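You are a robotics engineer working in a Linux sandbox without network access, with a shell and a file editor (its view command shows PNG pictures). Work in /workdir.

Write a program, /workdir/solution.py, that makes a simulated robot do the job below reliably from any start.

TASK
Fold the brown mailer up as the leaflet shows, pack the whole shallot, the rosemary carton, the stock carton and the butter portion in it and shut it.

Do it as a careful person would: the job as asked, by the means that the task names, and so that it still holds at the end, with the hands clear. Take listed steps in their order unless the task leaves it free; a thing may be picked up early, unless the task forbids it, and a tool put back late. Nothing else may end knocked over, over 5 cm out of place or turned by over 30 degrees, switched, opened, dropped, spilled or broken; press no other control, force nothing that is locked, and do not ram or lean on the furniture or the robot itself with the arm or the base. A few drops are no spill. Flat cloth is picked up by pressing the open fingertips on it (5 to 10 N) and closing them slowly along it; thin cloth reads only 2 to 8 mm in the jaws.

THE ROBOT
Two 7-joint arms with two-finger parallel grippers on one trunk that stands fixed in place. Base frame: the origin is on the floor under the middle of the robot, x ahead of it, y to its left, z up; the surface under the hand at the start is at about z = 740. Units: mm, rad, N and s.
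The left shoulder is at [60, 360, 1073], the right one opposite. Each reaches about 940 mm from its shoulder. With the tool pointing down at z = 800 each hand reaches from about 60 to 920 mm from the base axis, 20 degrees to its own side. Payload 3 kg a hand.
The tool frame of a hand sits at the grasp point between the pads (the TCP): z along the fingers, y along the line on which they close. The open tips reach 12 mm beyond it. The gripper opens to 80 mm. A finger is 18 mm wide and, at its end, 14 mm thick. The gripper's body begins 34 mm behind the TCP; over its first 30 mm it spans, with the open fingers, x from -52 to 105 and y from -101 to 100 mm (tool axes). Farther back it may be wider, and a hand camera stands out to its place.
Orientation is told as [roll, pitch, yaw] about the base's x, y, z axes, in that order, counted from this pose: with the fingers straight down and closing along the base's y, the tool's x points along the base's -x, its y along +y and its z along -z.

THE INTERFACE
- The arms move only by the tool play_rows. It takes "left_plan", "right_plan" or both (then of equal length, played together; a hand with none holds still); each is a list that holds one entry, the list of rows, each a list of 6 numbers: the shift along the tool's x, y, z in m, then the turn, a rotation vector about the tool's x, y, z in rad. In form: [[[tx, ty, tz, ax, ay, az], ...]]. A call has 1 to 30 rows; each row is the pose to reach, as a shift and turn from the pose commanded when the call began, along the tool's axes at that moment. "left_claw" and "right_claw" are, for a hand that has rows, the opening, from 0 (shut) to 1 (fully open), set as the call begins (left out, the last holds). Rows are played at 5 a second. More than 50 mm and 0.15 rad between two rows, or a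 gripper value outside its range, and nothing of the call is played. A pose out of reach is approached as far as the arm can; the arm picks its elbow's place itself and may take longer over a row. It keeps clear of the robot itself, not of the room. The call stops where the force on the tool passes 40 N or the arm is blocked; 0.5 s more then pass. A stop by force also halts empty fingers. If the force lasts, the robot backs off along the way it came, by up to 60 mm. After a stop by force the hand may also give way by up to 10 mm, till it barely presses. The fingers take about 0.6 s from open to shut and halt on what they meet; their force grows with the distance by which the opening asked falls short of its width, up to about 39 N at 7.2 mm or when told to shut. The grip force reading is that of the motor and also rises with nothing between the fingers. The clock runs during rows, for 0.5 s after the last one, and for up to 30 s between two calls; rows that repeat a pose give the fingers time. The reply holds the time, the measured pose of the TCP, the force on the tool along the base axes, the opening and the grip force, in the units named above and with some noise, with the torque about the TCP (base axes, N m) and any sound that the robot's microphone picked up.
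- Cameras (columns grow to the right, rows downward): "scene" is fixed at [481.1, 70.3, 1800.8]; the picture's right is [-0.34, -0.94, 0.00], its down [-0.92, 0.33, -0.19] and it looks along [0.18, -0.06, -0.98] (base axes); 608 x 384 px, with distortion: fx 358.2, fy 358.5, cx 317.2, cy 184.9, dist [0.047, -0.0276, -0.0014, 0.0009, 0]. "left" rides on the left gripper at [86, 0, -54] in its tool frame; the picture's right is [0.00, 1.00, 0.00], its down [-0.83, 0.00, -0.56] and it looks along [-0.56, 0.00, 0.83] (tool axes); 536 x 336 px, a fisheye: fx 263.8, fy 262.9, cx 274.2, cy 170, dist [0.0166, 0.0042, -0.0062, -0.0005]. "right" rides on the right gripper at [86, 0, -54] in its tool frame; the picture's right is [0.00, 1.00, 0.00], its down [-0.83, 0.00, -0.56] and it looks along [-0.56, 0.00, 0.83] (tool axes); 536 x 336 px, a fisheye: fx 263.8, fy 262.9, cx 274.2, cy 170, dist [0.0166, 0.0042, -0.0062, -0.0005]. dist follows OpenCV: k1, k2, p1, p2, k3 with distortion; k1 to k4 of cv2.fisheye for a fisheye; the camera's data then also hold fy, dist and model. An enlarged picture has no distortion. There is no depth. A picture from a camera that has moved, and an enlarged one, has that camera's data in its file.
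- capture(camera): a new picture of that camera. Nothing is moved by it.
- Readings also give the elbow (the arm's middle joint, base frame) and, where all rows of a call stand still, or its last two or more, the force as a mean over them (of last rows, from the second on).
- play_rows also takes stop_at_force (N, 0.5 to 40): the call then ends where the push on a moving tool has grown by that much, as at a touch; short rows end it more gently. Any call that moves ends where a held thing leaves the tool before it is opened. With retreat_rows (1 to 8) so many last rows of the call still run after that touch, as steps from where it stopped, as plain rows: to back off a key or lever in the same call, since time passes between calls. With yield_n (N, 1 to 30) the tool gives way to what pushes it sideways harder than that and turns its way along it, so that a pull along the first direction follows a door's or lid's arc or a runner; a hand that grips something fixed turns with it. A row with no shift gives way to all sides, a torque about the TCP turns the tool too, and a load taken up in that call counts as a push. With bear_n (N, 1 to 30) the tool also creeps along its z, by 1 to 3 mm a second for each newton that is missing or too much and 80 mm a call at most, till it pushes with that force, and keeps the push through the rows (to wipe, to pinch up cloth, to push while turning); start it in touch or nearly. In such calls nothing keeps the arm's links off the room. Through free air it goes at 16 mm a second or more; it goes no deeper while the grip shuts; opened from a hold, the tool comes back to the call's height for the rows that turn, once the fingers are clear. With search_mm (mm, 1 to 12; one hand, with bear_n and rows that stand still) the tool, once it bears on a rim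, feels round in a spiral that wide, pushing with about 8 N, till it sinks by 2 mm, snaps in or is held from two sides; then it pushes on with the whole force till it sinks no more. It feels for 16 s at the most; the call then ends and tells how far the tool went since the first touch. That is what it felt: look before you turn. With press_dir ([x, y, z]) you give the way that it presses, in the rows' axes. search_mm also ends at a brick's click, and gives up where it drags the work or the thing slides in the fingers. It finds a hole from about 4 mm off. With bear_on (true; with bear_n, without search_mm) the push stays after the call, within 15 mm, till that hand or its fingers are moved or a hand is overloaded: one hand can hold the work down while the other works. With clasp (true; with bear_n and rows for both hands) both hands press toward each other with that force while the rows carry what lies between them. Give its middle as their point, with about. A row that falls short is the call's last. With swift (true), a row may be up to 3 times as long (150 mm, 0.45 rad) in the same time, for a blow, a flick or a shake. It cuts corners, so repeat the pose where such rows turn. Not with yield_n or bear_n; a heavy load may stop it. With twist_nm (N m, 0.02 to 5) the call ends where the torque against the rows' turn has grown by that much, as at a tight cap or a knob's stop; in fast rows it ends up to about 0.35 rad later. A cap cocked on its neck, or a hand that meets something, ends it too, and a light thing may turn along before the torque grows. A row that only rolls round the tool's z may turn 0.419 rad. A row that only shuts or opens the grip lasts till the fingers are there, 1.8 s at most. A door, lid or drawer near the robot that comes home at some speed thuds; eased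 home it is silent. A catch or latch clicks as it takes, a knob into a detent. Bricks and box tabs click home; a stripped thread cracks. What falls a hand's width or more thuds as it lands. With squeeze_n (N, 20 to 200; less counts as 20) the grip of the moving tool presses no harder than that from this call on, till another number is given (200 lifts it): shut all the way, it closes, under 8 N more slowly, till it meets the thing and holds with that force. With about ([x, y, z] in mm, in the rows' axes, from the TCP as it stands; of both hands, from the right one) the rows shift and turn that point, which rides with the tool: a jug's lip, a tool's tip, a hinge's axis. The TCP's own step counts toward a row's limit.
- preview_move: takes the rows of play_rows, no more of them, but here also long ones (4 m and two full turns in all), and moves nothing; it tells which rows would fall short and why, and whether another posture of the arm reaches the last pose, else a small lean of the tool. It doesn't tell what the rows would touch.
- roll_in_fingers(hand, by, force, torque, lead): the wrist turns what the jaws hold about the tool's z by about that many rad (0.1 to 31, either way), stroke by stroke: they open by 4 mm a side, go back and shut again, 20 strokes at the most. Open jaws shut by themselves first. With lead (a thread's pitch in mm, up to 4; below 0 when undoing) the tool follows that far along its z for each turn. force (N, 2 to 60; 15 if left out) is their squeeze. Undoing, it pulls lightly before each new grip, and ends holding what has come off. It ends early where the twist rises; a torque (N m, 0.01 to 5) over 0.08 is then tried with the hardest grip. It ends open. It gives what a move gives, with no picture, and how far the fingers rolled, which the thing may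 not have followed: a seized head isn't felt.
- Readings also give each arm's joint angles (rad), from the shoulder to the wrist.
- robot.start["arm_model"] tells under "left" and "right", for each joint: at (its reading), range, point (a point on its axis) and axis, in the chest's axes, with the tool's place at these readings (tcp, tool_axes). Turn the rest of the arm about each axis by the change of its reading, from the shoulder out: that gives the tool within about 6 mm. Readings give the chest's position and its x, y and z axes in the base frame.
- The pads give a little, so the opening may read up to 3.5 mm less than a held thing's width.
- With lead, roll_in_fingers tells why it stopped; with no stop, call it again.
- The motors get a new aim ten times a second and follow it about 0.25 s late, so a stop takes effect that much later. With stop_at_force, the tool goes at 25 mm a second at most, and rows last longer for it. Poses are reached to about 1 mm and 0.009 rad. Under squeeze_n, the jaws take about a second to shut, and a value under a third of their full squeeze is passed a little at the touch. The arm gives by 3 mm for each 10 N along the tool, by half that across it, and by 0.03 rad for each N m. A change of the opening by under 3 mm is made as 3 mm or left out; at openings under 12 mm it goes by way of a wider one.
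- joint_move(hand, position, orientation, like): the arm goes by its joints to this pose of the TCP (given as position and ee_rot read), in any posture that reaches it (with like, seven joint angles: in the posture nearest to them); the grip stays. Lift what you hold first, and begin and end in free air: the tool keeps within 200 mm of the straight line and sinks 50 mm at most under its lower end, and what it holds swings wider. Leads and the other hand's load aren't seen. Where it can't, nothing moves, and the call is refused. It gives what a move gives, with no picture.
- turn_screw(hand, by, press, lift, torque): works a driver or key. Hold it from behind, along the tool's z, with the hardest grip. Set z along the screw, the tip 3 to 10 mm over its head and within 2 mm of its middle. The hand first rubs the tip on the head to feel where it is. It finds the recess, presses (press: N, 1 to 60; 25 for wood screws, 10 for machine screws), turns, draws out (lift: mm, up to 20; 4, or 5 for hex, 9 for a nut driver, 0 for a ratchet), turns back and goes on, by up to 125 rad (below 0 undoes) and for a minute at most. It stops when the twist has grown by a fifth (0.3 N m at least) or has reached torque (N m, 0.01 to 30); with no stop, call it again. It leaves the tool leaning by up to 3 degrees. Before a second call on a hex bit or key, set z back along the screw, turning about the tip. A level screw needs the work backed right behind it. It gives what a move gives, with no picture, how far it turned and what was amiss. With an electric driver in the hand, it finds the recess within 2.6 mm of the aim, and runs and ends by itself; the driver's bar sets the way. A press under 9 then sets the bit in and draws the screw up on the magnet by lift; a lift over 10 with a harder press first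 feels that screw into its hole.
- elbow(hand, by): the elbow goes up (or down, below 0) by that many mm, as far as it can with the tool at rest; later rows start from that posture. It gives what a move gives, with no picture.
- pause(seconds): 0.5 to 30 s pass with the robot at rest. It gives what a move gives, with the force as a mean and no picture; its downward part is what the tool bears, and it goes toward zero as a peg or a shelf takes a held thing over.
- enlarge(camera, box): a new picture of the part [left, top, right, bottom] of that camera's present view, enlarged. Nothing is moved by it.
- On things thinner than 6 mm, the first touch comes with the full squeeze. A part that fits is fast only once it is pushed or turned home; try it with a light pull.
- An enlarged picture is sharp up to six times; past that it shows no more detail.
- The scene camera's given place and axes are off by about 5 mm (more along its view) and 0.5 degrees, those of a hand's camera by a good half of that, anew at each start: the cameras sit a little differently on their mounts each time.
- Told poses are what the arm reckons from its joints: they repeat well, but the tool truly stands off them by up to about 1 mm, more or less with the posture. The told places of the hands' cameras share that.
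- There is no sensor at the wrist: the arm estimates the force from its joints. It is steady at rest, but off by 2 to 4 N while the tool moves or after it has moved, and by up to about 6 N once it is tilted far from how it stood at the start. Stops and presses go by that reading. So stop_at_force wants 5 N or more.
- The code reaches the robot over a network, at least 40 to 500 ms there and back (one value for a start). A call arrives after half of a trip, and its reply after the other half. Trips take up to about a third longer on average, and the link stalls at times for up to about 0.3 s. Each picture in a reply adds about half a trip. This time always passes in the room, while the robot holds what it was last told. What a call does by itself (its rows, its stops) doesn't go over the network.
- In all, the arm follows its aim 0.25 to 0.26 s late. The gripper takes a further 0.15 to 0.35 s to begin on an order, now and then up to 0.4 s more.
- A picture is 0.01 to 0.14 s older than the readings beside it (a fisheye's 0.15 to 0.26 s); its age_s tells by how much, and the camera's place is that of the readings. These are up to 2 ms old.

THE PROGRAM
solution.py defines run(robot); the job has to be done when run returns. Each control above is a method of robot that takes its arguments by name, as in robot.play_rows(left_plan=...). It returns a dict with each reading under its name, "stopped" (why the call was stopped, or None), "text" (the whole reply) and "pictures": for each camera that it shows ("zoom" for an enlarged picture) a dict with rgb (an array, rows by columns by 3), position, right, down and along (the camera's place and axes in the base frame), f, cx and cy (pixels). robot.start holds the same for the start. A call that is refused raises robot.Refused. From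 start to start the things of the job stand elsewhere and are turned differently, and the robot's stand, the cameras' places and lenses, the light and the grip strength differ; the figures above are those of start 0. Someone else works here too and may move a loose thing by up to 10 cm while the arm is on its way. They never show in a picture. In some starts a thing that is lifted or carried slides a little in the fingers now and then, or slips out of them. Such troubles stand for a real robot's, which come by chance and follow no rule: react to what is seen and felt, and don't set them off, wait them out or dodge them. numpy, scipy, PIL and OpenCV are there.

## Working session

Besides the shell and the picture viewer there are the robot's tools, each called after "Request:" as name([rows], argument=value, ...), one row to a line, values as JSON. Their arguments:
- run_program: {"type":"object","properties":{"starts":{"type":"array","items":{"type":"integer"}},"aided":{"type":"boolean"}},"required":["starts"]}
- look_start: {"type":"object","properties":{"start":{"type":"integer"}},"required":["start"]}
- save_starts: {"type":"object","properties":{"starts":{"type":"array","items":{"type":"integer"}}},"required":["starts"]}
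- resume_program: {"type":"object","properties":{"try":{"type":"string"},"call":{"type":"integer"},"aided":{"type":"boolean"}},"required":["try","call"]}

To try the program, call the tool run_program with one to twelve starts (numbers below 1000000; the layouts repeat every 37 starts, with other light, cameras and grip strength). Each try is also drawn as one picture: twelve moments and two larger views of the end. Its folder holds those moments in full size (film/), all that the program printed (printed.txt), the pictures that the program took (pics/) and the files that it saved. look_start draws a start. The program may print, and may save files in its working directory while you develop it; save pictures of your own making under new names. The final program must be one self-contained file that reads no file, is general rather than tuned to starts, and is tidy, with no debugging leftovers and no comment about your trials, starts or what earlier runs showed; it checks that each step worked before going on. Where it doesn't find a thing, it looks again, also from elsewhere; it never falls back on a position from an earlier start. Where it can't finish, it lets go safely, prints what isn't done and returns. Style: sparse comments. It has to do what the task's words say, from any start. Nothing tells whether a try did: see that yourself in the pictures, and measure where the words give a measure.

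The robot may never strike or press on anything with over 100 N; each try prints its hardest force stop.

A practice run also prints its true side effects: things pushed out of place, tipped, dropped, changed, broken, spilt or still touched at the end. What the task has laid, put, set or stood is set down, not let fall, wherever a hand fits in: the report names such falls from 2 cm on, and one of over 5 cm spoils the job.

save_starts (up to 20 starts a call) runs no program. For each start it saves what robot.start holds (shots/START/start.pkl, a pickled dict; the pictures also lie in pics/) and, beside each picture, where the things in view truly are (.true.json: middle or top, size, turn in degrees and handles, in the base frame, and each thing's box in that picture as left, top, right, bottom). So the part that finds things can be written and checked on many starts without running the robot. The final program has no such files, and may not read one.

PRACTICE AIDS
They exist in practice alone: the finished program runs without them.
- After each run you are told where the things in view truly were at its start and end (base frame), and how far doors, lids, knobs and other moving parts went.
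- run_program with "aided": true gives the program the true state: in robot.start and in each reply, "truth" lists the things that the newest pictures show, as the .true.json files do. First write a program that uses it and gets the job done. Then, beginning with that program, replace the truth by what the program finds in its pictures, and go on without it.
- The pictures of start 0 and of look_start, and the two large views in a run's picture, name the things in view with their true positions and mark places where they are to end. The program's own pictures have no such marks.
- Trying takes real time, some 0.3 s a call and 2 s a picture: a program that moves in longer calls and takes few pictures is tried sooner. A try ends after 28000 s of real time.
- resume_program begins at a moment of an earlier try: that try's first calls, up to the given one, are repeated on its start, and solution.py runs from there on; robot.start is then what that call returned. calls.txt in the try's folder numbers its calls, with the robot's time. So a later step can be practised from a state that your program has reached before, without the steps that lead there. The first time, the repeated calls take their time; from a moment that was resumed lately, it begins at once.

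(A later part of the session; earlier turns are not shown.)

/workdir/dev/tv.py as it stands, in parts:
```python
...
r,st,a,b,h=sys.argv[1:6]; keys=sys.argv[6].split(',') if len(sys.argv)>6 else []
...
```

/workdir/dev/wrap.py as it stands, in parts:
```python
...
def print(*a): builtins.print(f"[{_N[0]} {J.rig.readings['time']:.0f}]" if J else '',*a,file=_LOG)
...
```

Request:
run_program(starts=[4,10,31,15], aided=true)

```text
start 4: the program ran to its end; ended at 220 s after 107 calls; force stops 0; side effects: none; picture: runs/081_start4/film.png
truly, at the start (base frame, mm): brown mailer middle [421.0, -80.0, 742.0], turned -77.0 degrees; whole shallot middle [297.0, 252.0, 755.0], turned 99.0 degrees; brown mailer inside top [425.0, -79.0, 743.0], turned -77.0 degrees; rosemary carton middle [579.0, 259.0, 751.0], turned 64.0 degrees; stock carton middle [351.0, -477.0, 751.0], turned 61.0 degrees; butter portion middle [484.0, -396.0, 751.0], turned 87.0 degrees; brown mailer left back ear middle [488.0, 75.0, 742.0], turned to -0.0 degrees (shut 90.0, open 0.0); brown mailer left outer wall middle [390.0, 56.0, 742.0], turned to 0.0 degrees (shut 90.0, open 0.0); brown mailer left wall top middle [382.0, 90.0, 742.0], turned to -0.0 degrees (shut 90.0, open 0.0); brown mailer left lid wing middle [591.0, 82.0, 742.0], turned to 0.0 degrees (shut 90.0, open 0.0); brown mailer left inner wall middle [374.0, 124.0, 742.0], turned to -0.0 degrees (shut 90.0, open 0.0); brown mailer right inner wall middle [468.0, -284.0, 742.0], turned to -0.0 degrees (shut 90.0, open 0.0); brown mailer back wall middle [519.0, -58.0, 742.0], turned to 0.0 degrees (shut 90.0, open 0.0); brown mailer right wall top middle [460.0, -251.0, 742.0], turned to -0.0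 degrees (shut 90.0, open 0.0); brown mailer right outer wall middle [452.0, -217.0, 742.0], turned to 0.0 degrees (shut 90.0, open 0.0); brown mailer right front ear middle [355.0, -235.0, 742.0], turned to -0.0 degrees (shut 90.0, open 0.0)
truly, at the end (base frame, mm): brown mailer middle [421.0, -81.0, 741.0], turned -77.0 degrees; whole shallot middle [618.0, 364.0, 755.0], turned -178.0 degrees; brown mailer inside top [425.0, -80.0, 743.0], turned -77.0 degrees; rosemary carton middle [498.0, 377.0, 751.0], turned 0.0 degrees; stock carton middle [351.0, -477.0, 751.0], turned 61.0 degrees; butter portion middle [484.0, -396.0, 751.0], turned 87.0 degrees; brown mailer right inner wall middle [468.0, -285.0, 742.0], turned to -0.0 degrees (shut 90.0, open 0.0); brown mailer right wall top middle [460.0, -251.0, 742.0], turned to -0.0 degrees (shut 90.0, open 0.0); decaf pod middle [382.0, 420.0, 762.0], turned 60.0 degrees; brown mailer right outer wall middle [453.0, -217.0, 742.0], turned to 0.0 degrees (shut 90.0, open 0.0); brown mailer right front ear middle [355.0, -235.0, 742.0], turned to 0.0 degrees (shut 90.0, open 0.0); brown mailer right back ear middle [549.0, -191.0, 742.0], turned to 0.0 degrees (shut 90.0, open 0.0); dark roast pod middle [300.0, 420.0, 762.0], turned -40.0 degrees; dark roast pod middle [382.0, 500.0, 762.0], turned 10.0 degrees; green tower tier middle [520.0, 515.0, 752.0], turned -93.0 degrees; brown mailer left inner wall middle [375.0, 123.0, 742.0], turned to -0.0 degrees (shut 90.0, open 0.0)
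truly, parts that move: brown mailer left back ear turns from 90 (shut) to 0 (open) degrees: -0 at the start, -0 to -0 on the way, 0 at the end; brown mailer left outer wall turns from 90 (shut) to 0 (open) degrees: 0 at the start, 0 to 0 on the way, 0 at the end; brown mailer left wall top turns from 90 (shut) to 0 (open) degrees: -0 at the start, -0 to -0 on the way, -0 at the end; brown mailer left lid wing turns from 90 (shut) to 0 (open) degrees: 0 at the start, 0 to 0 on the way, 0 at the end; brown mailer left inner wall turns from 90 (shut) to 0 (open) degrees: -0 at the start, -0 to -0 on the way, -0 at the end; brown mailer right inner wall turns from 90 (shut) to 0 (open) degrees: -0 at the start, -0 to -0 on the way, -0 at the end; brown mailer back wall turns from 90 (shut) to 0 (open) degrees: 0 at the start, 0 to 0 on the way, 0 at the end; brown mailer right wall top turns from 90 (shut) to 0 (open) degrees: -0 at the start, -0 to -0 on the way, -0 at the end

start 10: the program ran to its end; ended at 381 s after 267 calls; force stops 0; side effects: none; picture: runs/081_start10/film.png
truly, at the start (base frame, mm): brown mailer middle [422.0, -12.0, 741.0], turned -109.0 degrees; whole shallot middle [384.0, 301.0, 755.0], turned -53.0 degrees; brown mailer inside top [426.0, -13.0, 743.0], turned -109.0 degrees; rosemary carton middle [517.0, 424.0, 751.0], turned 78.0 degrees; stock carton middle [314.0, -338.0, 751.0], turned -80.0 degrees; butter portion middle [544.0, -191.0, 754.0], turned -155.0 degrees; brown mailer left inner wall middle [489.0, 186.0, 741.0], turned to 0.0 degrees (shut 90.0, open 0.0); brown mailer left wall top middle [478.0, 154.0, 741.0], turned to 0.0 degrees (shut 90.0, open 0.0); brown mailer left outer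 wall middle [467.0, 121.0, 741.0], turned to 0.0 degrees (shut 90.0, open 0.0); brown mailer left back ear middle [560.0, 85.0, 741.0], turned to 0.0 degrees (shut 90.0, open 0.0); brown mailer right lid wing middle [575.0, -191.0, 741.0], turned to -0.0 degrees (shut 90.0, open 0.0); brown mailer left front ear middle [372.0, 148.0, 741.0], turned to -0.0 degrees (shut 90.0, open 0.0); brown mailer right back ear middle [473.0, -173.0, 742.0], turned to 0.0 degrees (shut 90.0, open 0.0); brown mailer lid middle [611.0, -76.0, 742.0], turned to 0.0 degrees (shut 90.0, open 0.0); brown mailer back wall middle [518.0, -44.0, 741.0], turned to -0.0 degrees (shut 90.0, open 0.0); brown mailer right outer wall middle [378.0, -145.0, 742.0], turned to 0.0 degrees (shut 90.0, open 0.0)
truly, at the end (base frame, mm): brown mailer middle [422.0, -12.0, 741.0], turned -109.0 degrees; whole shallot middle [431.0, 364.0, 755.0], turned -2.0 degrees; brown mailer inside top [426.0, -14.0, 743.0], turned -109.0 degrees; rosemary carton middle [517.0, 424.0, 751.0], turned 78.0 degrees; stock carton middle [314.0, -338.0, 751.0], turned -80.0 degrees; butter portion middle [500.0, -376.0, 751.0], turned -180.0 degrees; purple basil seedling middle [500.0, -520.0, 791.0], turned -90.0 degrees; brown mailer left inner wall middle [489.0, 186.0, 741.0], turned to -0.0 degrees (shut 90.0, open 0.0); rosemary seedling middle [405.0, -520.0, 791.0], turned -90.0 degrees; brown mailer right back ear middle [473.0, -173.0, 742.0], turned to 0.0 degrees (shut 90.0, open 0.0); brown mailer right inner wall middle [356.0, -211.0, 742.0], turned to 0.0 degrees (shut 90.0, open 0.0); brown mailer right lid wing middle [575.0, -191.0, 741.0], turned to -0.0 degrees (shut 90.0, open 0.0); brown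 mailer left wall top middle [478.0, 154.0, 741.0], turned to -0.0 degrees (shut 90.0, open 0.0); brown mailer right wall top middle [367.0, -178.0, 742.0], turned to -0.0 degrees (shut 90.0, open 0.0); brown mailer left front ear middle [372.0, 148.0, 741.0], turned to -0.0 degrees (shut 90.0, open 0.0); brown mailer right outer wall middle [378.0, -145.0, 741.0], turned to 0.0 degrees (shut 90.0, open 0.0)
truly, parts that move: brown mailer left inner wall turns from 90 (shut) to 0 (open) degrees: 0 at the start, 0 to 0 on the way, -0 at the end; brown mailer left wall top turns from 90 (shut) to 0 (open) degrees: 0 at the start, 0 to 0 on the way, -0 at the end; brown mailer left outer wall turns from 90 (shut) to 0 (open) degrees: 0 at the start, 0 to 0 on the way, 0 at the end; brown mailer left back ear turns from 90 (shut) to 0 (open) degrees: 0 at the start, 0 to 0 on the way, 0 at the end; brown mailer right lid wing turns from 90 (shut) to 0 (open) degrees: -0 at the start, -0 to -0 on the way, -0 at the end; brown mailer left front ear turns from 90 (shut) to 0 (open) degrees: -0 at the start, -0 to -0 on the way, -0 at the end; brown mailer right back ear turns from 90 (shut) to 0 (open) degrees: 0 at the start, 0 to 0 on the way, 0 at the end; brown mailer lid turns from 90 (shut) to 0 (open) degrees: 0 at the start, 0 to 0 on the way, -0 at the end

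start 31: the program ran to its end; ended at 864 s after 414 calls; force stops 3, the hardest at 43 N; side effects: none; picture: runs/081_start31/film.png
truly, at the start (base frame, mm): brown mailer middle [613.0, -25.0, 742.0], turned 99.0 degrees; whole shallot middle [332.0, 275.0, 755.0], turned 87.0 degrees; brown mailer inside top [609.0, -25.0, 743.0], turned 99.0 degrees; rosemary carton middle [529.0, 357.0, 751.0], turned -64.0 degrees; stock carton middle [556.0, -434.0, 751.0], turned 50.0 degrees; butter portion middle [460.0, -317.0, 751.0], turned 158.0 degrees; brown mailer left inner wall middle [644.0, -231.0, 742.0], turned to -0.0 degrees (shut 90.0, open 0.0); brown mailer left wall top middle [639.0, -198.0, 742.0], turned to -0.0 degrees (shut 90.0, open 0.0); brown mailer left outer wall middle [634.0, -163.0, 742.0], turned to 0.0 degrees (shut 90.0, open 0.0); brown mailer left back ear middle [535.0, -174.0, 742.0], turned to -0.0 degrees (shut 90.0, open 0.0); brown mailer left front ear middle [731.0, -144.0, 742.0], turned to -0.0 degrees (shut 90.0, open 0.0); brown mailer right wall top middle [587.0, 148.0, 742.0], turned to -0.0 degrees (shut 90.0, open 0.0); brown mailer right inner wall middle [582.0, 182.0, 742.0], turned to -0.0 degrees (shut 90.0, open 0.0); brown mailer left lid wing middle [432.0, -174.0, 742.0], turned to 0.0 degrees (shut 90.0, open 0.0); brown mailer right back ear middle [494.0, 95.0, 742.0], turned to -0.0 degrees (shut 90.0, open 0.0); brown mailer right outer wall middle [592.0, 114.0, 742.0], turned to 0.0 degrees (shut 90.0, open 0.0)
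truly, at the end (base frame, mm): brown mailer middle [484.0, -7.0, 741.0], turned -95.0 degrees; whole shallot middle [401.0, 363.0, 755.0], turned -177.0 degrees; brown mailer inside top [488.0, -7.0, 743.0], turned -95.0 degrees; rosemary carton middle [510.0, 376.0, 751.0], turned 0.0 degrees; stock carton middle [556.0, -434.0, 751.0], turned 50.0 degrees; butter portion middle [488.0, -377.0, 751.0], turned -180.0 degrees; brown mailer right lid wing middle [567.0, -136.0, 871.0], turned to 0.1 degrees (shut 90.0, open 0.0); brown mailer right wall top middle [469.0, -158.0, 788.0], turned to 81.3 degrees (shut 90.0, open 0.0); brown mailer left lid wing middle [590.0, 104.0, 871.0], turned to -1.2 degrees (shut 90.0, open 0.0); brown mailer left inner wall middle [504.0, 202.0, 742.0], turned to 0.0 degrees (shut 90.0, open 0.0); brown mailer right inner wall middle [472.0, -133.0, 770.0], turned to 97.0 degrees (shut 90.0, open 0.0); brown mailer right outer wall middle [471.0, -137.0, 763.0], turned to 43.5 degrees (shut 90.0, open 0.0); brown mailer left wall top middle [501.0, 167.0, 742.0], turned to 0.2 degrees (shut 90.0, open 0.0); brown mailer left front ear middle [447.0, 114.0, 778.0], turned to 67.9 degrees (shut 90.0, open 0.0); decaf pod middle [432.0, 520.0, 762.0], turned 60.0 degrees; brown mailer right back ear middle [521.0, -104.0, 777.0], turned to 110.8 degrees (shut 90.0, open 0.0)
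truly, parts that move: brown mailer left inner wall turns from 90 (shut) to 0 (open) degrees: -0 at the start, -0.1 to 0.1 on the way, 0 at the end; brown mailer left wall top turns from 90 (shut) to 0 (open) degrees: -0 at the start, -0.2 to 0.2 on the way, 0.2 at the end; brown mailer left outer wall turns from 90 (shut) to 0 (open) degrees: 0 at the start, 0 to 0.8 on the way, 0.5 at the end; brown mailer left back ear turns from 90 (shut) to 0 (open) degrees: -0 at the start, -0 to 144 on the way, 67.9 at the end; brown mailer left front ear turns from 90 (shut) to 0 (open) degrees: -0 at the start, -0 to 142 on the way, 67.9 at the end; brown mailer right wall top turns from 90 (shut) to 0 (open) degrees: -0 at the start, -0.1 to 98.1 on the way, 81.3 at the end; brown mailer right inner wall turns from 90 (shut) to 0 (open) degrees: -0 at the start, -0 to 110.5 on the way, 97 at the end; brown mailer left lid wing turns from 90 (shut) to 0 (open) degrees: 0 at the start, -1.7 to 0.2 on the way, -1.2 at the end

start 15: the program ran to its end; ended at 227 s after 119 calls; force stops 0; side effects: none; picture: runs/081_start15/film.png
truly, at the start (base frame, mm): brown mailer middle [464.0, -96.0, 741.0], turned -69.0 degrees; whole shallot middle [567.0, 116.0, 755.0], turned -127.0 degrees; brown mailer inside top [467.0, -94.0, 743.0], turned -69.0 degrees; rosemary carton middle [612.0, 239.0, 751.0], turned 83.0 degrees; stock carton middle [393.0, -488.0, 751.0], turned -103.0 degrees; butter portion middle [626.0, -385.0, 751.0], turned -23.0 degrees; brown mailer right wall top middle [527.0, -258.0, 741.0], turned to 0.0 degrees (shut 90.0, open 0.0); brown mailer right inner wall middle [540.0, -290.0, 741.0], turned to 0.0 degrees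 (shut 90.0, open 0.0); brown mailer right front ear middle [421.0, -258.0, 741.0], turned to -0.0 degrees (shut 90.0, open 0.0); brown mailer right outer wall middle [515.0, -226.0, 741.0], turned to 0.0 degrees (shut 90.0, open 0.0); brown mailer left outer wall middle [413.0, 35.0, 741.0], turned to 0.0 degrees (shut 90.0, open 0.0); brown mailer left wall top middle [400.0, 67.0, 741.0], turned to 0.0 degrees (shut 90.0, open 0.0); brown mailer left inner wall middle [387.0, 99.0, 741.0], turned to 0.0 degrees (shut 90.0, open 0.0); brown mailer left back ear middle [507.0, 67.0, 741.0], turned to 0.0 degrees (shut 90.0, open 0.0); brown mailer right back ear middle [606.0, -186.0, 741.0], turned to 0.0 degrees (shut 90.0, open 0.0); brown mailer left front ear middle [322.0, -5.0, 741.0], turned to -0.0 degrees (shut 90.0, open 0.0)
truly, at the end (base frame, mm): brown mailer middle [464.0, -96.0, 741.0], turned -69.0 degrees; whole shallot middle [497.0, 340.0, 755.0], turned 179.0 degrees; brown mailer inside top [468.0, -95.0, 743.0], turned -69.0 degrees; rosemary carton middle [607.0, 353.0, 751.0], turned 0.0 degrees; stock carton middle [393.0, -488.0, 751.0], turned -103.0 degrees; butter portion middle [618.0, -400.0, 751.0], turned 0.0 degrees; decaf pod middle [432.0, 420.0, 762.0], turned 60.0 degrees; brown mailer right inner wall middle [541.0, -291.0, 742.0], turned to -0.0 degrees (shut 90.0, open 0.0); brown mailer right front ear middle [422.0, -259.0, 742.0], turned to 0.0 degrees (shut 90.0, open 0.0); brown mailer right wall top middle [528.0, -259.0, 742.0], turned to -0.0 degrees (shut 90.0, open 0.0); brown mailer right outer wall middle [515.0, -226.0, 742.0], turned to 0.0 degrees (shut 90.0, open 0.0); dark roast pod middle [350.0, 420.0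, 762.0], turned -40.0 degrees; dark roast pod middle [432.0, 500.0, 762.0], turned 10.0 degrees; decaf pod middle [350.0, 500.0, 762.0], turned -90.0 degrees; brown mailer right back ear middle [606.0, -187.0, 742.0], turned to 0.0 degrees (shut 90.0, open 0.0); brown mailer front wall middle [371.0, -133.0, 742.0], turned to 0.0 degrees (shut 90.0, open 0.0)
truly, parts that move: brown mailer right wall top turns from 90 (shut) to 0 (open) degrees: 0 at the start, 0 to 0 on the way, -0 at the end; brown mailer right inner wall turns from 90 (shut) to 0 (open) degrees: 0 at the start, 0 to 0 on the way, -0 at the end; brown mailer right front ear turns from 90 (shut) to 0 (open) degrees: -0 at the start, -0 to -0 on the way, 0 at the end; brown mailer right outer wall turns from 90 (shut) to 0 (open) degrees: 0 at the start, 0 to 0 on the way, 0 at the end; brown mailer left outer wall turns from 90 (shut) to 0 (open) degrees: 0 at the start, 0 to 0 on the way, 0 at the end; brown mailer left wall top turns from 90 (shut) to 0 (open) degrees: 0 at the start, 0 to 0 on the way, -0 at the end; brown mailer left inner wall turns from 90 (shut) to 0 (open) degrees: 0 at the start, 0 to 0 on the way, -0 at the end; brown mailer left back ear turns from 90 (shut) to 0 (open) degrees: 0 at the start, 0 to 0 on the way, 0 at the end
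```

```bash
cd /workdir; for s in 4 10 15 31; do echo "--- $s"; cut -c1-190 runs/081_start$s/log.txt | head -70; done
```

```text
--- 4
[0 0] == 0 find the mailer and the groceries
[11 10]    ok cpu4 real28 (421 -80 283) err(-0.2 0.4 -0.1) 
[11 10] == 1 raise the front wall
[14 27]   item rosemary (579 260 64) w45 sc1.00 err(0.4 1.0 -0)
[28 53]   item shallot (298 251 96) w34 sc1.00 err(1.3 -1.5 -3)
[47 98] Trouble: joint_move was refused: it found no way there; nothing moved
[52 104]   ! back_off:1177<withdraw:1165 right hand out of reach, approached as far as the arm can: row 4 (row 4: the arm would meet the other arm; short by 7.0 mm and 0.0 rad)
[52 104] Trouble: a pose is out of reach
[57 113]   obs 1914 sh1.00 n496 sp0.3 (422 -80 283) err(-0.0 0.7 0.0) 
[63 133] Trouble: joint_move was refused: it found no way there; nothing moved
[68 140]   ! back_off:1177<withdraw:1165 right hand out of reach, approached as far as the arm can: row 5 (row 5: the arm would meet the other arm; short by 17.0 mm and 0.0 rad)
[68 140] Trouble: a pose is out of reach
[73 149]   obs 1914 sh1.00 n484 sp0.3 (422 -80 283) err(0.1 0.3 -0.0) 
[79 169] Trouble: joint_move was refused: it found no way there; nothing moved
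[84 176]   ! back_off:1177<withdraw:1165 right hand out of reach, approached as far as the arm can: row 4 (row 4: the arm would meet the other arm; short by 5.0 mm and 0.0 rad)
[84 176] Trouble: a pose is out of reach
[89 184]   obs 1914 sh1.00 n488 sp0.3 (422 -81 283) err(0.1 0.8 -0.0) 
[95 205] Trouble: joint_move was refused: it found no way there; nothing moved
[100 211]   ! back_off:1177<withdraw:1165 right hand out of reach, approached as far as the arm can: row 4 (row 4: the arm would meet the other arm; short by 8.0 mm and 0.0 rad)
[100 211] Trouble: a pose is out of reach
[103 220] Trouble: joint_move was refused: it found no way there; nothing moved
[103 220] NOT DONE raise the front wall
--- 10
[0 0] == 0 find the mailer and the groceries
[11 10]    ok cpu4 real30 (423 -13 251) err(0.8 1.5 0.0) 
[11 10] == 1 raise the front wall
[14 29]   item butter (545 -190 24) w38 sc1.00 err(0.6 0.8 -1)
[28 55]   item shallot (383 303 129) w34 sc1.00 err(-1.0 1.9 2)
[40 80]   item stock (315 -338 100) w34 sc1.00 err(0.5 -0.4 0)
[42 83]   ! pick:1283<park:1337<clear_way:1330 right hand out of reach, approached as far as the arm can: row 1 (row 1: the arm would meet the robot's body; short by 3.0 mm and 0.017 rad)
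[42 83] Trouble: a pose is out of reach
[51 93]   obs clear_way:1330<raise_front:1440 sh1.00 n487 sp0.3 (423 -13 251) err(0.7 1.2 -0.3) 
[54 97]   item stock (315 -339 100) w34 sc0.96 err(0.5 -0.5 -0)
[56 100]   ! pick:1283<park:1337<clear_way:1330 right hand out of reach, approached as far as the arm can: row 1 (row 1: the arm would meet the robot's body; short by 3.0 mm and 0.017 rad)
[56 100] Trouble: a pose is out of reach
[65 110]   obs clear_way:1330<raise_front:1440 sh1.00 n487 sp0.3 (423 -13 251) err(0.7 1.3 -0.3) 
[68 114]   item stock (315 -339 99) w34 sc0.96 err(0.6 -0.7 -1)
[70 117]   ! pick:1283<park:1337<clear_way:1330 right hand out of reach, approached as far as the arm can: row 1 (row 1: the arm would meet the robot's body; short by 3.0 mm and 0.017 rad)
[70 117] Trouble: a pose is out of reach
[79 127]   obs clear_way:1330<raise_front:1440 sh1.00 n493 sp0.3 (423 -13 251) err(0.7 1.2 -0.3) 
[82 131]   item stock (314 -339 100) w34 sc1.00 err(0.3 -1.0 -0)
[84 135]   ! pick:1283<park:1337<clear_way:1330 right hand out of reach, approached as far as the arm can: row 1 (row 1: the arm would meet the robot's body; short by 3.0 mm and 0.017 rad)
[84 135] Trouble: a pose is out of reach
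[91 144] Trouble: a pose is out of reach
[95 147]   obs 1914 sh1.00 n485 sp0.3 (423 -13 251) err(0.8 1.4 -0.2) 
[98 156]   item stock (315 -339 100) w34 sc0.96 err(0.6 -0.7 -0)
[100 159]   ! pick:1283<park:1337<clear_way:1330 right hand out of reach, approached as far as the arm can: row 1 (row 1: the arm would meet the robot's body; short by 3.0 mm and 0.017 rad)
[100 159] Trouble: a pose is out of reach
[109 169]   obs clear_way:1330<raise_front:1440 sh1.00 n490 sp0.3 (423 -13 251) err(0.8 1.3 -0.3) 
[112 173]   item stock (314 -338 99) w34 sc0.96 err(0.5 -0.4 -1)
[114 177]   ! pick:1283<park:1337<clear_way:1330 right hand out of reach, approached as far as the arm can: row 1 (row 1: the arm would meet the robot's body; short by 3.0 mm and 0.017 rad)
[114 177] Trouble: a pose is out of reach
[123 186]   obs clear_way:1330<raise_front:1440 sh1.00 n491 sp0.3 (423 -13 251) err(0.6 1.1 -0.3) 
[126 190]   item stock (314 -339 100) w34 sc0.96 err(0.4 -0.6 -0)
[128 193]   ! pick:1283<park:1337<clear_way:1330 right hand out of reach, approached as far as the arm can: row 1 (row 1: the arm would meet the robot's body; short by 3.0 mm and 0.017 rad)
[128 193] Trouble: a pose is out of reach
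[137 203]   obs clear_way:1330<raise_front:1440 sh1.00 n489 sp0.3 (423 -13 251) err(0.7 1.2 -0.3) 
[140 207]   item stock (315 -339 100) w34 sc0.96 err(0.6 -0.6 -0)
[142 210]   ! pick:1283<park:1337<clear_way:1330 right hand out of reach, approached as far as the arm can: row 1 (row 1: the arm would meet the robot's body; short by 3.0 mm and 0.017 rad)
[142 210] Trouble: a pose is out of reach
[149 220] Trouble: a pose is out of reach
[153 222]   obs 1914 sh1.00 n485 sp0.3 (423 -13 251) err(0.7 1.3 -0.2) 
[156 234]   item stock (315 -339 100) w34 sc1.00 err(0.6 -0.9 -0)
[158 238]   ! pick:1283<park:1337<clear_way:1330 right hand out of reach, approached as far as the arm can: row 1 (row 1: the arm would meet the robot's body; short by 3.0 mm and 0.017 rad)
[158 238] Trouble: a pose is out of reach
[167 248]   obs clear_way:1330<raise_front:1440 sh1.00 n486 sp0.3 (423 -13 251) err(0.7 1.3 -0.3) 
[170 252]   item stock (315 -339 100) w34 sc0.92 err(0.7 -0.9 -0)
[172 255]   ! pick:1283<park:1337<clear_way:1330 right hand out of reach, approached as far as the arm can: row 1 (row 1: the arm would meet the robot's body; short by 3.0 mm and 0.017 rad)
[172 255] Trouble: a pose is out of reach
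[181 265]   obs clear_way:1330<raise_front:1440 sh1.00 n482 sp0.3 (423 -13 251) err(0.7 1.3 -0.2) 
[184 269]   item stock (314 -339 100) w34 sc0.93 err(0.5 -0.8 -0)
[186 272]   ! pick:1283<park:1337<clear_way:1330 right hand out of reach, approached as far as the arm can: row 1 (row 1: the arm would meet the robot's body; short by 3.0 mm and 0.017 rad)
[186 272] Trouble: a pose is out of reach
[195 282]   obs clear_way:1330<raise_front:1440 sh1.00 n485 sp0.3 (423 -13 251) err(0.6 1.1 -0.3) 
[198 286]   item stock (314 -339 100) w34 sc1.00 err(0.4 -0.7 -0)
[200 289]   ! pick:1283<park:1337<clear_way:1330 right hand out of reach, approached as far as the arm can: row 1 (row 1: the arm would meet the robot's body; short by 3.0 mm and 0.017 rad)
[200 289] Trouble: a pose is out of reach
[207 299] Trouble: a pose is out of reach
[211 301]   obs 1914 sh1.00 n486 sp0.3 (423 -13 251) err(0.7 1.2 -0.3) 
[214 314]   item stock (314 -339 100) w34 sc1.00 err(0.5 -0.9 -0)
[216 317]   ! pick:1283<park:1337<clear_way:1330 right hand out of reach, approached as far as the arm can: row 1 (row 1: the arm would meet the robot's body; short by 3.0 mm and 0.017 rad)
[216 317] Trouble: a pose is out of reach
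[225 327]   obs clear_way:1330<raise_front:1440 sh1.00 n487 sp0.3 (423 -13 251) err(0.8 1.1 -0.3) 
[228 330]   item stock (315 -339 100) w34 sc0.96 err(0.5 -0.7 -0)
[230 334]   ! pick:1283<park:1337<clear_way:1330 right hand out of reach, approached as far as the arm can: row 1 (row 1: the arm would meet the robot's body; short by 3.0 mm and 0.017 rad)
[230 334] Trouble: a pose is out of reach
[239 344]   obs clear_way:1330<raise_front:1440 sh1.00 n488 sp0.3 (423 -13 251) err(0.6 1.2 -0.3) 
[242 348]   item stock (314 -338 100) w34 sc0.89 err(0.3 -0.4 -0)
[244 351]   ! pick:1283<park:1337<clear_way:1330 right hand out of reach, approached as far as the arm can: row 1 (row 1: the arm would meet the robot's body; short by 3.0 mm and 0.017 rad)
[244 351] Trouble: a pose is out of reach
[253 361]   obs clear_way:1330<raise_front:1440 sh1.00 n487 sp0.3 (423 -13 251) err(0.7 1.2 -0.3) 
[256 365]   item stock (314 -339 100) w34 sc0.93 err(0.3 -0.6 -0)
[258 368]   ! pick:1283<park:1337<clear_way:1330 right hand out of reach, approached as far as the arm can: row 1 (row 1: the arm would meet the robot's body; short by 3.0 mm and 0.017 rad)
--- 15
[0 0] == 0 find the mailer and the groceries
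[11 11]   item shallot (570 119 57) w34 sc1.00 err(3.0 3.4 4)
[11 11]    ok cpu4 real30 (465 -96 291) err(0.6 1.0 -0.1) 
[11 11] == 1 raise the front wall
[14 27]   item butter (628 -386 157) w38 sc1.00 err(1.8 -0.6 -0)
[26 53]   item shallot (569 119 54) w34 sc1.00 err(2.0 3.2 1)
[36 74]   item rosemary (614 239 83) w45 sc1.00 err(2.1 0.4 -0)
[52 107] Trouble: joint_move was refused: it found no way there; nothing moved
[57 114]   ! back_off:1177<withdraw:1165 right hand out of reach, approached as far as the arm can: row 3 (row 3: the arm would meet the other arm; short by 10.0 mm and 0.0 rad)
[57 114] Trouble: a pose is out of reach
[63 122]   obs 1914 sh1.00 n501 sp0.3 (465 -95 291) err(0.5 0.9 -0.1) 
[70 142] Trouble: joint_move was refused: it found no way there; nothing moved
[75 148]   ! back_off:1177<withdraw:1165 right hand out of reach, approached as far as the arm can: row 3 (row 3: the arm would meet the other arm; short by 8.0 mm and 0.0 rad)
[75 148] Trouble: a pose is out of reach
[81 157]   obs 1914 sh1.00 n508 sp0.3 (465 -96 291) err(0.2 1.2 0.0) 
[88 176] Trouble: joint_move was refused: it found no way there; nothing moved
[93 183]   ! back_off:1177<withdraw:1165 right hand out of reach, approached as far as the arm can: row 3 (row 3: the arm would meet the other arm; short by 8.0 mm and 0.0 rad)
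[93 183] Trouble: a pose is out of reach
[99 192]   obs 1914 sh1.00 n507 sp0.3 (465 -96 291) err(0.1 1.1 0.1) 
[106 212] Trouble: joint_move was refused: it found no way there; nothing moved
[111 218]   ! back_off:1177<withdraw:1165 right hand out of reach, approached as far as the arm can: row 3 (row 3: the arm would meet the other arm; short by 8.0 mm and 0.0 rad)
[111 218] Trouble: a pose is out of reach
[115 227] Trouble: joint_move was refused: it found no way there; nothing moved
[115 227] NOT DONE raise the front wall
--- 31
[0 0] == 0 find the mailer and the groceries
[11 12]   item shallot (333 271 85) w34 sc1.00 err(1.2 -4.2 -2)
[11 12]    ok cpu4 real28 (613 -26 99) err(-0.8 0.3 -0.1) 
[11 12] == 1 raise the front wall
[13 29]   item butter (460 -316 158) w38 sc1.00 err(0.4 1.3 0)
[23 50]   item rosemary (530 356 116) w45 sc1.00 err(1.4 -1.2 0)
[34 72]   item shallot (333 271 84) w34 sc1.00 err(0.9 -3.7 -3)
[48 105]   obs confirm:1245<shove:1480 sh0.98 n199 sp0.4 (613 -27 99) err(-1.6 0.3 -0.1) 
[53 115]   obs confirm:1245<shove:1485 sh0.98 n196 sp0.3 (494 -44 98) err(-1.3 0.3 -0.1) 
[71 147]   obs confirm:1245<raise_front:1450 sh0.99 n153 sp0.9 (494 -43 98) err(-0.2 -0.3 -0.1) 
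[84 184]   obs check:1250<raise_front:1459 sh0.93 n228 sp0.4 (494 -42 99) err(-0.2 -1.6 -0.1) front=56/54
[94 205]    ok cpu12 real326 (494 -42 99) err(0.1 -1.7 -0.2) front=56
[94 205] == 2 raise the back wall
[104 224]   obs confirm:1245<pinch:1493 sh1.00 n270 sp0.6 (493 -43 99) err(-0.8 0.1 -0.2) front=54/54
[116 254]   obs raise_back:1536 sh1.00 n309 sp0.7 (481 119 -180) err(-1.5 0.7 -0.4) front=55/54
[127 272]   obs confirm:1245<pinch:1493 sh1.00 n325 sp0.5 (480 120 -180) err(-0.2 0.1 -0.3) front=55/54
[137 286]   obs confirm:1245<raise_back:1551 sh0.99 n293 sp0.5 (479 120 -180) err(-0.3 -0.5 -0.2) front=57/55
[157 361]   obs check:1250<raise_back:1566 sh0.99 n282 sp0.7 (479 122 -181) err(-0.6 -1.2 -0.3) front=78/75 back=62/63
[157 361]    ok cpu4 real644 (479 122 -181) err(-0.6 -1.2 -0.3) front=78/75 back=62/63
[157 361] == 3 fold in a front ear
[165 376]   obs confirm:1245<pinch:1493 sh1.00 n217 sp0.7 (478 120 -181) err(0.1 0.9 -0.5) front=74/75 back=64/63
[176 396]   obs centre:1588<hold:1595 sh0.99 n326 sp0.5 (482 -4 -90) err(1.9 -2.2 -0.1) front=76/74 back=65/66
[182 403]   obs confirm:1245<pinch:1493 sh0.98 n288 sp0.5 (484 -4 -90) err(1.8 0.5 -0.2) front=73/74 back=66/66
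[189 412]   obs confirm:1245<hold:1603 sh1.00 n274 sp0.5 (483 -5 -90) err(2.5 -0.6 -0.0) front=90/90 back=66/67
[198 438]   obs check:1250<fold_ear:1629 sh1.00 n230 sp0.6 (484 -4 -91) err(2.2 -0.3 -0.3) front=90/90 back=66/67 Lfe=83/84
[198 438]    ok cpu2 real775 (484 -4 -91) err(2.2 -0.3 -0.3) front=90/90 back=66/67 Lfe=83/84
[198 438] == 4 fold in a back ear
[207 466]   obs check:1250<fold_ear:1629 sh1.00 n232 sp0.6 (484 -5 -90) err(3.1 0.0 -0.3) front=89/90 back=71/71 Lfe=83/84 Lbe=78/85
[207 466]    ok cpu1 real837 (484 -5 -90) err(3.1 0.0 -0.3) front=89/90 back=71/71 Lfe=83/84 Lbe=78/85
[207 466] == 5 fold in a front ear
[220 486]   obs confirm:1245<pinch:1493 sh0.96 n282 sp0.4 (484 -5 -91) err(1.2 1.4 -0.1) front=75/75 back=72/71 Lfe=84/84 Lbe=80/84
[227 495]   obs confirm:1245<hold:1603 sh0.91 n184 sp0.6 (486 -5 -91) err(0.2 0.6 -0.4) front=89/90 back=72/71 Lfe=84/84 Lbe=81/84
[236 522]   obs check:1250<fold_ear:1629 sh0.94 n162 sp0.6 (486 -5 -91) err(0.1 1.0 -0.4) front=88/89 back=72/71 Lfe=84/84 Lbe=82/84 Rfe=84/82
[236 522]    ok cpu1 real972 (486 -5 -91) err(0.1 1.0 -0.4) front=88/89 back=72/71 Lfe=84/84 Lbe=82/84 Rfe=84/82
[236 522] == 6 fold in a back ear
[249 556]   obs check:1250<fold_ear:1629 sh0.94 n164 sp0.6 (485 -4 -91) err(-0.7 0.2 -0.4) front=88/90 back=74/73 Lfe=83/84 Lbe=83/84 Rfe=84/82 Rbe=78/81
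[249 556]    ok cpu1 real1064 (485 -4 -91) err(-0.7 0.2 -0.4) front=88/90 back=74/73 Lfe=83/84 Lbe=83/84 Rfe=84/82 Rbe=78/81
[249 556] == 7 roll and lock a side wall
[262 586]   obs raise_side:1681<fold_side:1640 sh0.96 n131 sp0.6 (485 -4 -91) err(1.6 0.3 -0.2) front=92/90 back=72/70 Lfe=83/84 Lbe=82/84 Rfe=85/87 Rbe=78/81 Ro=54/47 Rt=13/21 Ri=0/6
[273 602]   obs confirm:1245<press_ears:1704 sh0.98 n227 sp0.4 (486 -6 -91) err(2.7 0.9 0.2) front=74 back=71 Lfe=84 Lbe=81 Rfe=85/82 Rbe=79/81 Ro=54/47 Rt=14/21 Ri=0/6
[289 638]   ! lock_side:1720<fold_side:1655 stops so far: 1, the hardest at 40 N / stopped in row 3 (left hand): the force on the tool passed its limit at 40 N (the readings are from after t
[289 638] Trouble: stopped in row 3 (left hand): the force on the tool passed its limit at 40 N (the readings are from after the stop); the commanded pose is now the measured one
[304 663]   obs 1914 sh1.00 n375 sp0.4 (485 -3 -91) err(-0.1 0.1 -0.1) front=85 back=87 Lfe=83/84 Lbe=81 Rfe=81/90 Rbe=80 Ro=57/90 Rt=50/69 Ri=50/109
[306 663]   obs fold_side:1637 sh1.00 n400 sp0.4 (485 -4 -91) err(0.8 0.3 -0.1) front=85 back=87 Lfe=83/84 Lbe=81 Rfe=80/90 Rbe=81 Ro=110/90 Rt=90/69 Ri=54/109
[309 670]   obs confirm:1245<press_ears:1704 sh1.00 n371 sp0.4 (485 -4 -91) err(1.2 -0.0 -0.1) front=86 back=87/87 Lfe=82/84 Lbe=81/80 Rfe=81 Rbe=82 Ro=86 Rt=84 Ri=53
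[320 695]   ! fold_side:1654 stops so far: 2, the hardest at 43 N / stopped in row 30 (right hand): the force on the tool passed its limit at 43 N (the readings are from after the
[320 695] Trouble: stopped in row 30 (right hand): the force on the tool passed its limit at 43 N (the readings are from after the stop); the commanded pose is now the measured one
[335 721]   obs 1914 sh0.97 n380 sp0.5 (486 -7 -92) err(1.0 -0.7 -0.4) front=76 back=78 Lfe=83/83 Lbe=81 Rfe=74/84 Rbe=76/81 Ro=80/46 Rt=48/56 Ri=50/56
[337 721]   obs fold_side:1637 sh0.99 n381 sp0.4 (486 -7 -92) err(0.6 -0.1 -0.3) front=75 back=79 Lfe=84/83 Lbe=81 Rfe=71/84 Rbe=74/81 Ro=62/46 Rt=120/56 Ri=60/56
[340 728]   obs confirm:1245<press_ears:1704 sh0.99 n324 sp0.4 (486 -7 -92) err(1.1 0.3 0.0) front=76/76 back=79/78 Lfe=84/83 Lbe=81/80 Rfe=71 Rbe=74 Ro=62 Rt=120 Ri=60
[352 754]   ! fold_side:1654 stops so far: 3, the hardest at 43 N / stopped in row 13 (right hand): the force on the tool passed its limit at 40 N (the readings are from after the
[352 754] Trouble: stopped in row 13 (right hand): the force on the tool passed its limit at 40 N (the readings are from after the stop); the commanded pose is now the measured one
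[367 778]   obs 1914 sh0.97 n344 sp0.5 (489 4 -93) err(2.7 0.3 -0.1) front=74 back=77 Lfe=84/84 Lbe=81/84 Rfe=66 Rbe=68 Ro=63/40 Rt=50/54 Ri=50/60
[369 778]   obs fold_side:1637 sh0.99 n372 sp0.4 (489 6 -93) err(1.5 -0.3 -0.3) front=75 back=78 Lfe=85/84 Lbe=82/84 Rfe=64 Rbe=66 Ro=42/40 Rt=119/54 Ri=71/60
[372 784]   obs confirm:1245<press_ears:1704 sh0.98 n318 sp0.5 (489 5 -93) err(2.3 0.5 -0.0) front=75/75 back=78/77 Lfe=85/84 Lbe=82/84 Rfe=64 Rbe=66 Ro=42 Rt=119 Ri=70
[385 816]   ! move:1712<lock_side:1716<fold_side:1655 stops so far: 3, the hardest at 43 N / stopped in row 5 (right hand): the held thing left the tool; the commanded pose is now the measur
[399 839]   ! move:1712<lock_side:1732<fold_side:1655 heard: click, click / stops so far: 3, the hardest at 43 N
[410 858]   obs fold_side:1660 sh0.47 n289 sp0.5 (489 5 -93) err(-11.6 4.3 2.6) front=90 back=89 Lfe=85/68 Lbe=82 Rfe=90 Rbe=90/111 Ro=90/44 Rt=81/81 Ri=99/97
[410 858] Trouble: the mailer is not seen clearly
[414 864] Trouble: the mailer is not seen clearly
[414 864] NOT DONE roll and lock a side wall
```

```bash
cd /workdir && cat dev/tv.py; python3 - <<'E'
import json,numpy as np
for s,a,b in ((4,40,53),(15,46,58),(10,37,44)):
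    print('---',s)
    for l in open(f'runs/081_start{s}/trace.jsonl'):
        d=json.loads(l)
        if a<=d['n']<=b: print(d['n'],d['c'],d['at'][:30],*[f"{h[0]}:{np.round(d[h+'_position']).astype(int).tolist()}{np.round(np.degrees(d[h+'_ee_rot'])).astype(int).tolist()} q{np.round(np.degrees(d[h+'_joint angles'])).astype(int).tolist()}".replace(' ','') for h in (('left','right') if s!=10 else ('right',))])
E
```

```text
"""tv.py run start a b hand(l/r/b) [angle keys,...]"""
import sys,json,glob,numpy as np
r,st,a,b,h=sys.argv[1:6]; keys=sys.argv[6].split(',') if len(sys.argv)>6 else []
for l in open(glob.glob(f'/workdir/runs/{r}*_start{st}/trace.jsonl')[0]):
    d=json.loads(l)
    if not int(a)<=d['n']<=int(b) or d['c'] in('capture','enlarge'): continue
    B=d['box']; x,y,w=(d['tm'] or [B['x'],B['y'],B['yaw']])[:3]; c,s=np.cos(np.radians(w)),np.sin(np.radians(w)); R=np.array([[c,s,0],[-s,c,0],[0,0,1]])
    o=[]
    for H in {'l':['left'],'r':['right'],'b':['left','right']}[h]:
        p=R@(np.array(d[H+'_position'])-[x,y,740]); F=R@d[H+'_wrist_force']; o.append('(%.1f %.1f %.1f) F(%.0f %.0f %.0f) w%.1f'%(*p,*F,d[H+'_grip_width']))
    print(d['n'],'%.0f'%d['time'],d['c'][0]+d['c'][1],d['at'].split('<')[0].split(':')[-1],*o,*[f"{k}={d['ta'][k]:.0f}" for k in keys if k in d['ta']],*(['z%.0f'%d['tm'][3]] if d['tm'] and abs(d['tm'][3]-741.5)>1 else []),'click' if 'click' in d['note'] else '','STOP' if 'stopped' in d['note'] else '')
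--- 4
40 joint_move raise_front:1446 l:[447,139,958][-19,-5,-117]q[-3,3,30,131,4,66,-92] r:[340,-580,1050][0,-20,60]q[-24,-32,-21,152,9,63,-107]
41 joint_move raise_front:1446 l:[436,50,926][-22,-15,-143]q[-13,24,53,119,-10,72,-99] r:[340,-580,1050][0,-20,60]q[-24,-32,-21,152,9,63,-107]
42 joint_move raise_front:1446 l:[424,-40,865][0,-26,-167]q[-21,55,68,116,-33,61,-103] r:[340,-580,1050][0,-20,60]q[-24,-32,-21,152,9,63,-107]
43 play_rows raise_front:1446 l:[425,-40,865][0,-26,-167]q[-21,54,68,116,-33,60,-103] r:[340,-580,1050][0,-20,60]q[-24,-32,-21,152,9,63,-107]
44 play_rows raise_front:1447 l:[424,-41,769][0,-26,-167]q[-14,62,57,113,-38,53,-104] r:[340,-581,1050][0,-20,60]q[-24,-32,-21,152,9,63,-107]
45 play_rows raise_front:1448 l:[425,-40,758][0,-26,-167]q[-13,63,56,113,-39,52,-104] r:[340,-580,1050][0,-20,60]q[-24,-32,-21,152,9,63,-107]
46 joint_move raise_front:1449 l:[425,-40,758][0,-26,-167]q[-13,63,56,113,-39,52,-104] r:[291,-331,971][28,-23,161]q[-21,-32,38,159,3,80,-161]
47 joint_move raise_front:1449 l:[425,-40,758][0,-26,-167]q[-13,63,56,113,-39,52,-104] r:[267,-205,932][16,-43,-138]q[-17,-19,65,152,-1,79,-188]
48 play_rows back_off:1174<withdraw:1165 l:[425,-41,758][0,-26,-167]q[-13,63,56,113,-39,52,-104] r:[268,-206,932][16,-43,-138]q[-17,-19,65,152,-1,79,-188]
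49 play_rows back_off:1177<withdraw:1165 l:[454,-34,820][0,-26,-167]q[-17,58,61,111,-34,59,-107] r:[268,-206,932][16,-43,-138]q[-17,-19,65,152,-1,79,-188]
50 play_rows back_off:1178<withdraw:1165 l:[455,-33,940][0,-26,-167]q[-24,50,74,111,-27,69,-106] r:[268,-206,932][16,-43,-138]q[-17,-19,65,152,-1,79,-188]
51 play_rows back_off:1174<withdraw:1165 l:[455,-33,940][0,-26,-167]q[-24,50,74,111,-27,69,-106] r:[268,-206,938][16,-43,-138]q[-16,-20,63,152,0,80,-189]
52 play_rows back_off:1177<withdraw:1165 l:[455,-33,940][0,-26,-167]q[-24,50,74,111,-27,69,-106] r:[283,-175,972][16,-43,-138]q[-16,-18,64,144,-1,86,-188]
53 play_rows rest:1157<withdraw:1167 l:[470,320,1020][0,-18,-60]q[-123,42,122,154,-29,44,-37] r:[282,-174,972][16,-43,-138]q[-16,-18,64,144,-1,87,-187]
--- 15
46 play_rows stand_aside:1160<raise_front:1 l:[470,320,1020][0,-18,-60]q[2,-24,-1,154,23,42,-74] r:[340,-580,1050][0,-20,60]q[-28,-31,-17,152,12,63,-109]
47 joint_move raise_front:1446 l:[462,-56,865][0,-26,-159]q[-1,38,45,111,-4,53,-116] r:[340,-580,1050][0,-20,60]q[-28,-31,-17,152,12,63,-109]
48 play_rows raise_front:1446 l:[462,-56,865][0,-26,-159]q[-1,37,45,112,-3,53,-116] r:[340,-580,1050][0,-20,60]q[-28,-31,-17,152,12,63,-109]
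49 play_rows raise_front:1447 l:[463,-56,769][0,-26,-159]q[4,49,38,109,-9,45,-116] r:[340,-580,1050][0,-20,60]q[-28,-31,-17,152,12,63,-109]
50 play_rows raise_front:1448 l:[463,-56,758][0,-26,-159]q[5,50,37,109,-9,44,-116] r:[340,-580,1050][0,-20,60]q[-28,-31,-17,152,12,63,-109]
51 joint_move raise_front:1449 l:[463,-56,758][0,-26,-159]q[5,50,37,109,-9,44,-116] r:[314,-352,971][23,-29,165]q[-31,-27,41,155,3,80,-171]
52 joint_move raise_front:1449 l:[463,-56,758][0,-26,-159]q[5,50,37,109,-9,44,-116] r:[302,-237,932][1,-43,-126]q[-28,-18,66,151,0,77,-204]
53 play_rows back_off:1174<withdraw:1165 l:[463,-56,758][0,-26,-159]q[5,50,37,109,-9,44,-116] r:[302,-237,932][1,-43,-126]q[-28,-18,65,151,0,77,-204]
54 play_rows back_off:1177<withdraw:1165 l:[491,-44,820][0,-26,-159]q[0,44,41,107,-7,52,-118] r:[302,-237,932][1,-43,-126]q[-28,-18,65,151,0,77,-204]
55 play_rows back_off:1178<withdraw:1165 l:[491,-44,940][0,-26,-159]q[-5,32,48,107,-1,63,-118] r:[302,-237,932][1,-43,-126]q[-28,-18,65,151,0,77,-204]
56 play_rows back_off:1174<withdraw:1165 l:[491,-44,940][0,-26,-159]q[-5,32,48,107,-1,63,-118] r:[302,-237,938][1,-43,-126]q[-24,-17,61,151,-2,78,-203]
57 play_rows back_off:1177<withdraw:1165 l:[491,-44,940][0,-26,-159]q[-5,32,48,107,-1,63,-118] r:[315,-220,961][1,-43,-126]q[-24,-17,61,146,-2,83,-203]
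58 joint_move rest:1157<withdraw:1167 l:[470,320,1020][0,-18,-60]q[2,-24,-1,154,23,42,-74] r:[315,-220,961][1,-43,-126]q[-24,-17,61,146,-2,83,-203]
--- 10
37 play_rows rest:1157<park:1339<clear_way: r:[470,-320,1020][0,-18,60]q[3,-24,-1,154,22,42,-74]
38 joint_move pick:1276<park:1337<clear_way: r:[314,-338,875][20,-1,99]q[72,-57,-81,164,-56,75,-51]
39 play_rows pick:1276<park:1337<clear_way: r:[314,-338,875][20,-1,99]q[72,-57,-81,164,-56,75,-51]
40 capture pick:1278<park:1337<clear_way: r:[314,-338,875][20,-1,99]q[72,-57,-81,164,-56,75,-51]
41 play_rows pick:1282<park:1337<clear_way: r:[315,-339,800][10,-1,100]q[85,-6,-88,173,-25,18,-79]
42 play_rows pick:1283<park:1337<clear_way: r:[314,-338,799][9,-1,100]q[86,-6,-90,174,-24,17,-79]
43 play_rows back_off:1174<withdraw:1165<cl r:[315,-339,805][9,-1,100]q[75,-9,-81,173,-31,20,-75]
44 play_rows back_off:1176<withdraw:1165<cl r:[314,-338,805][9,-1,100]q[75,-9,-81,173,-31,20,-75]
```

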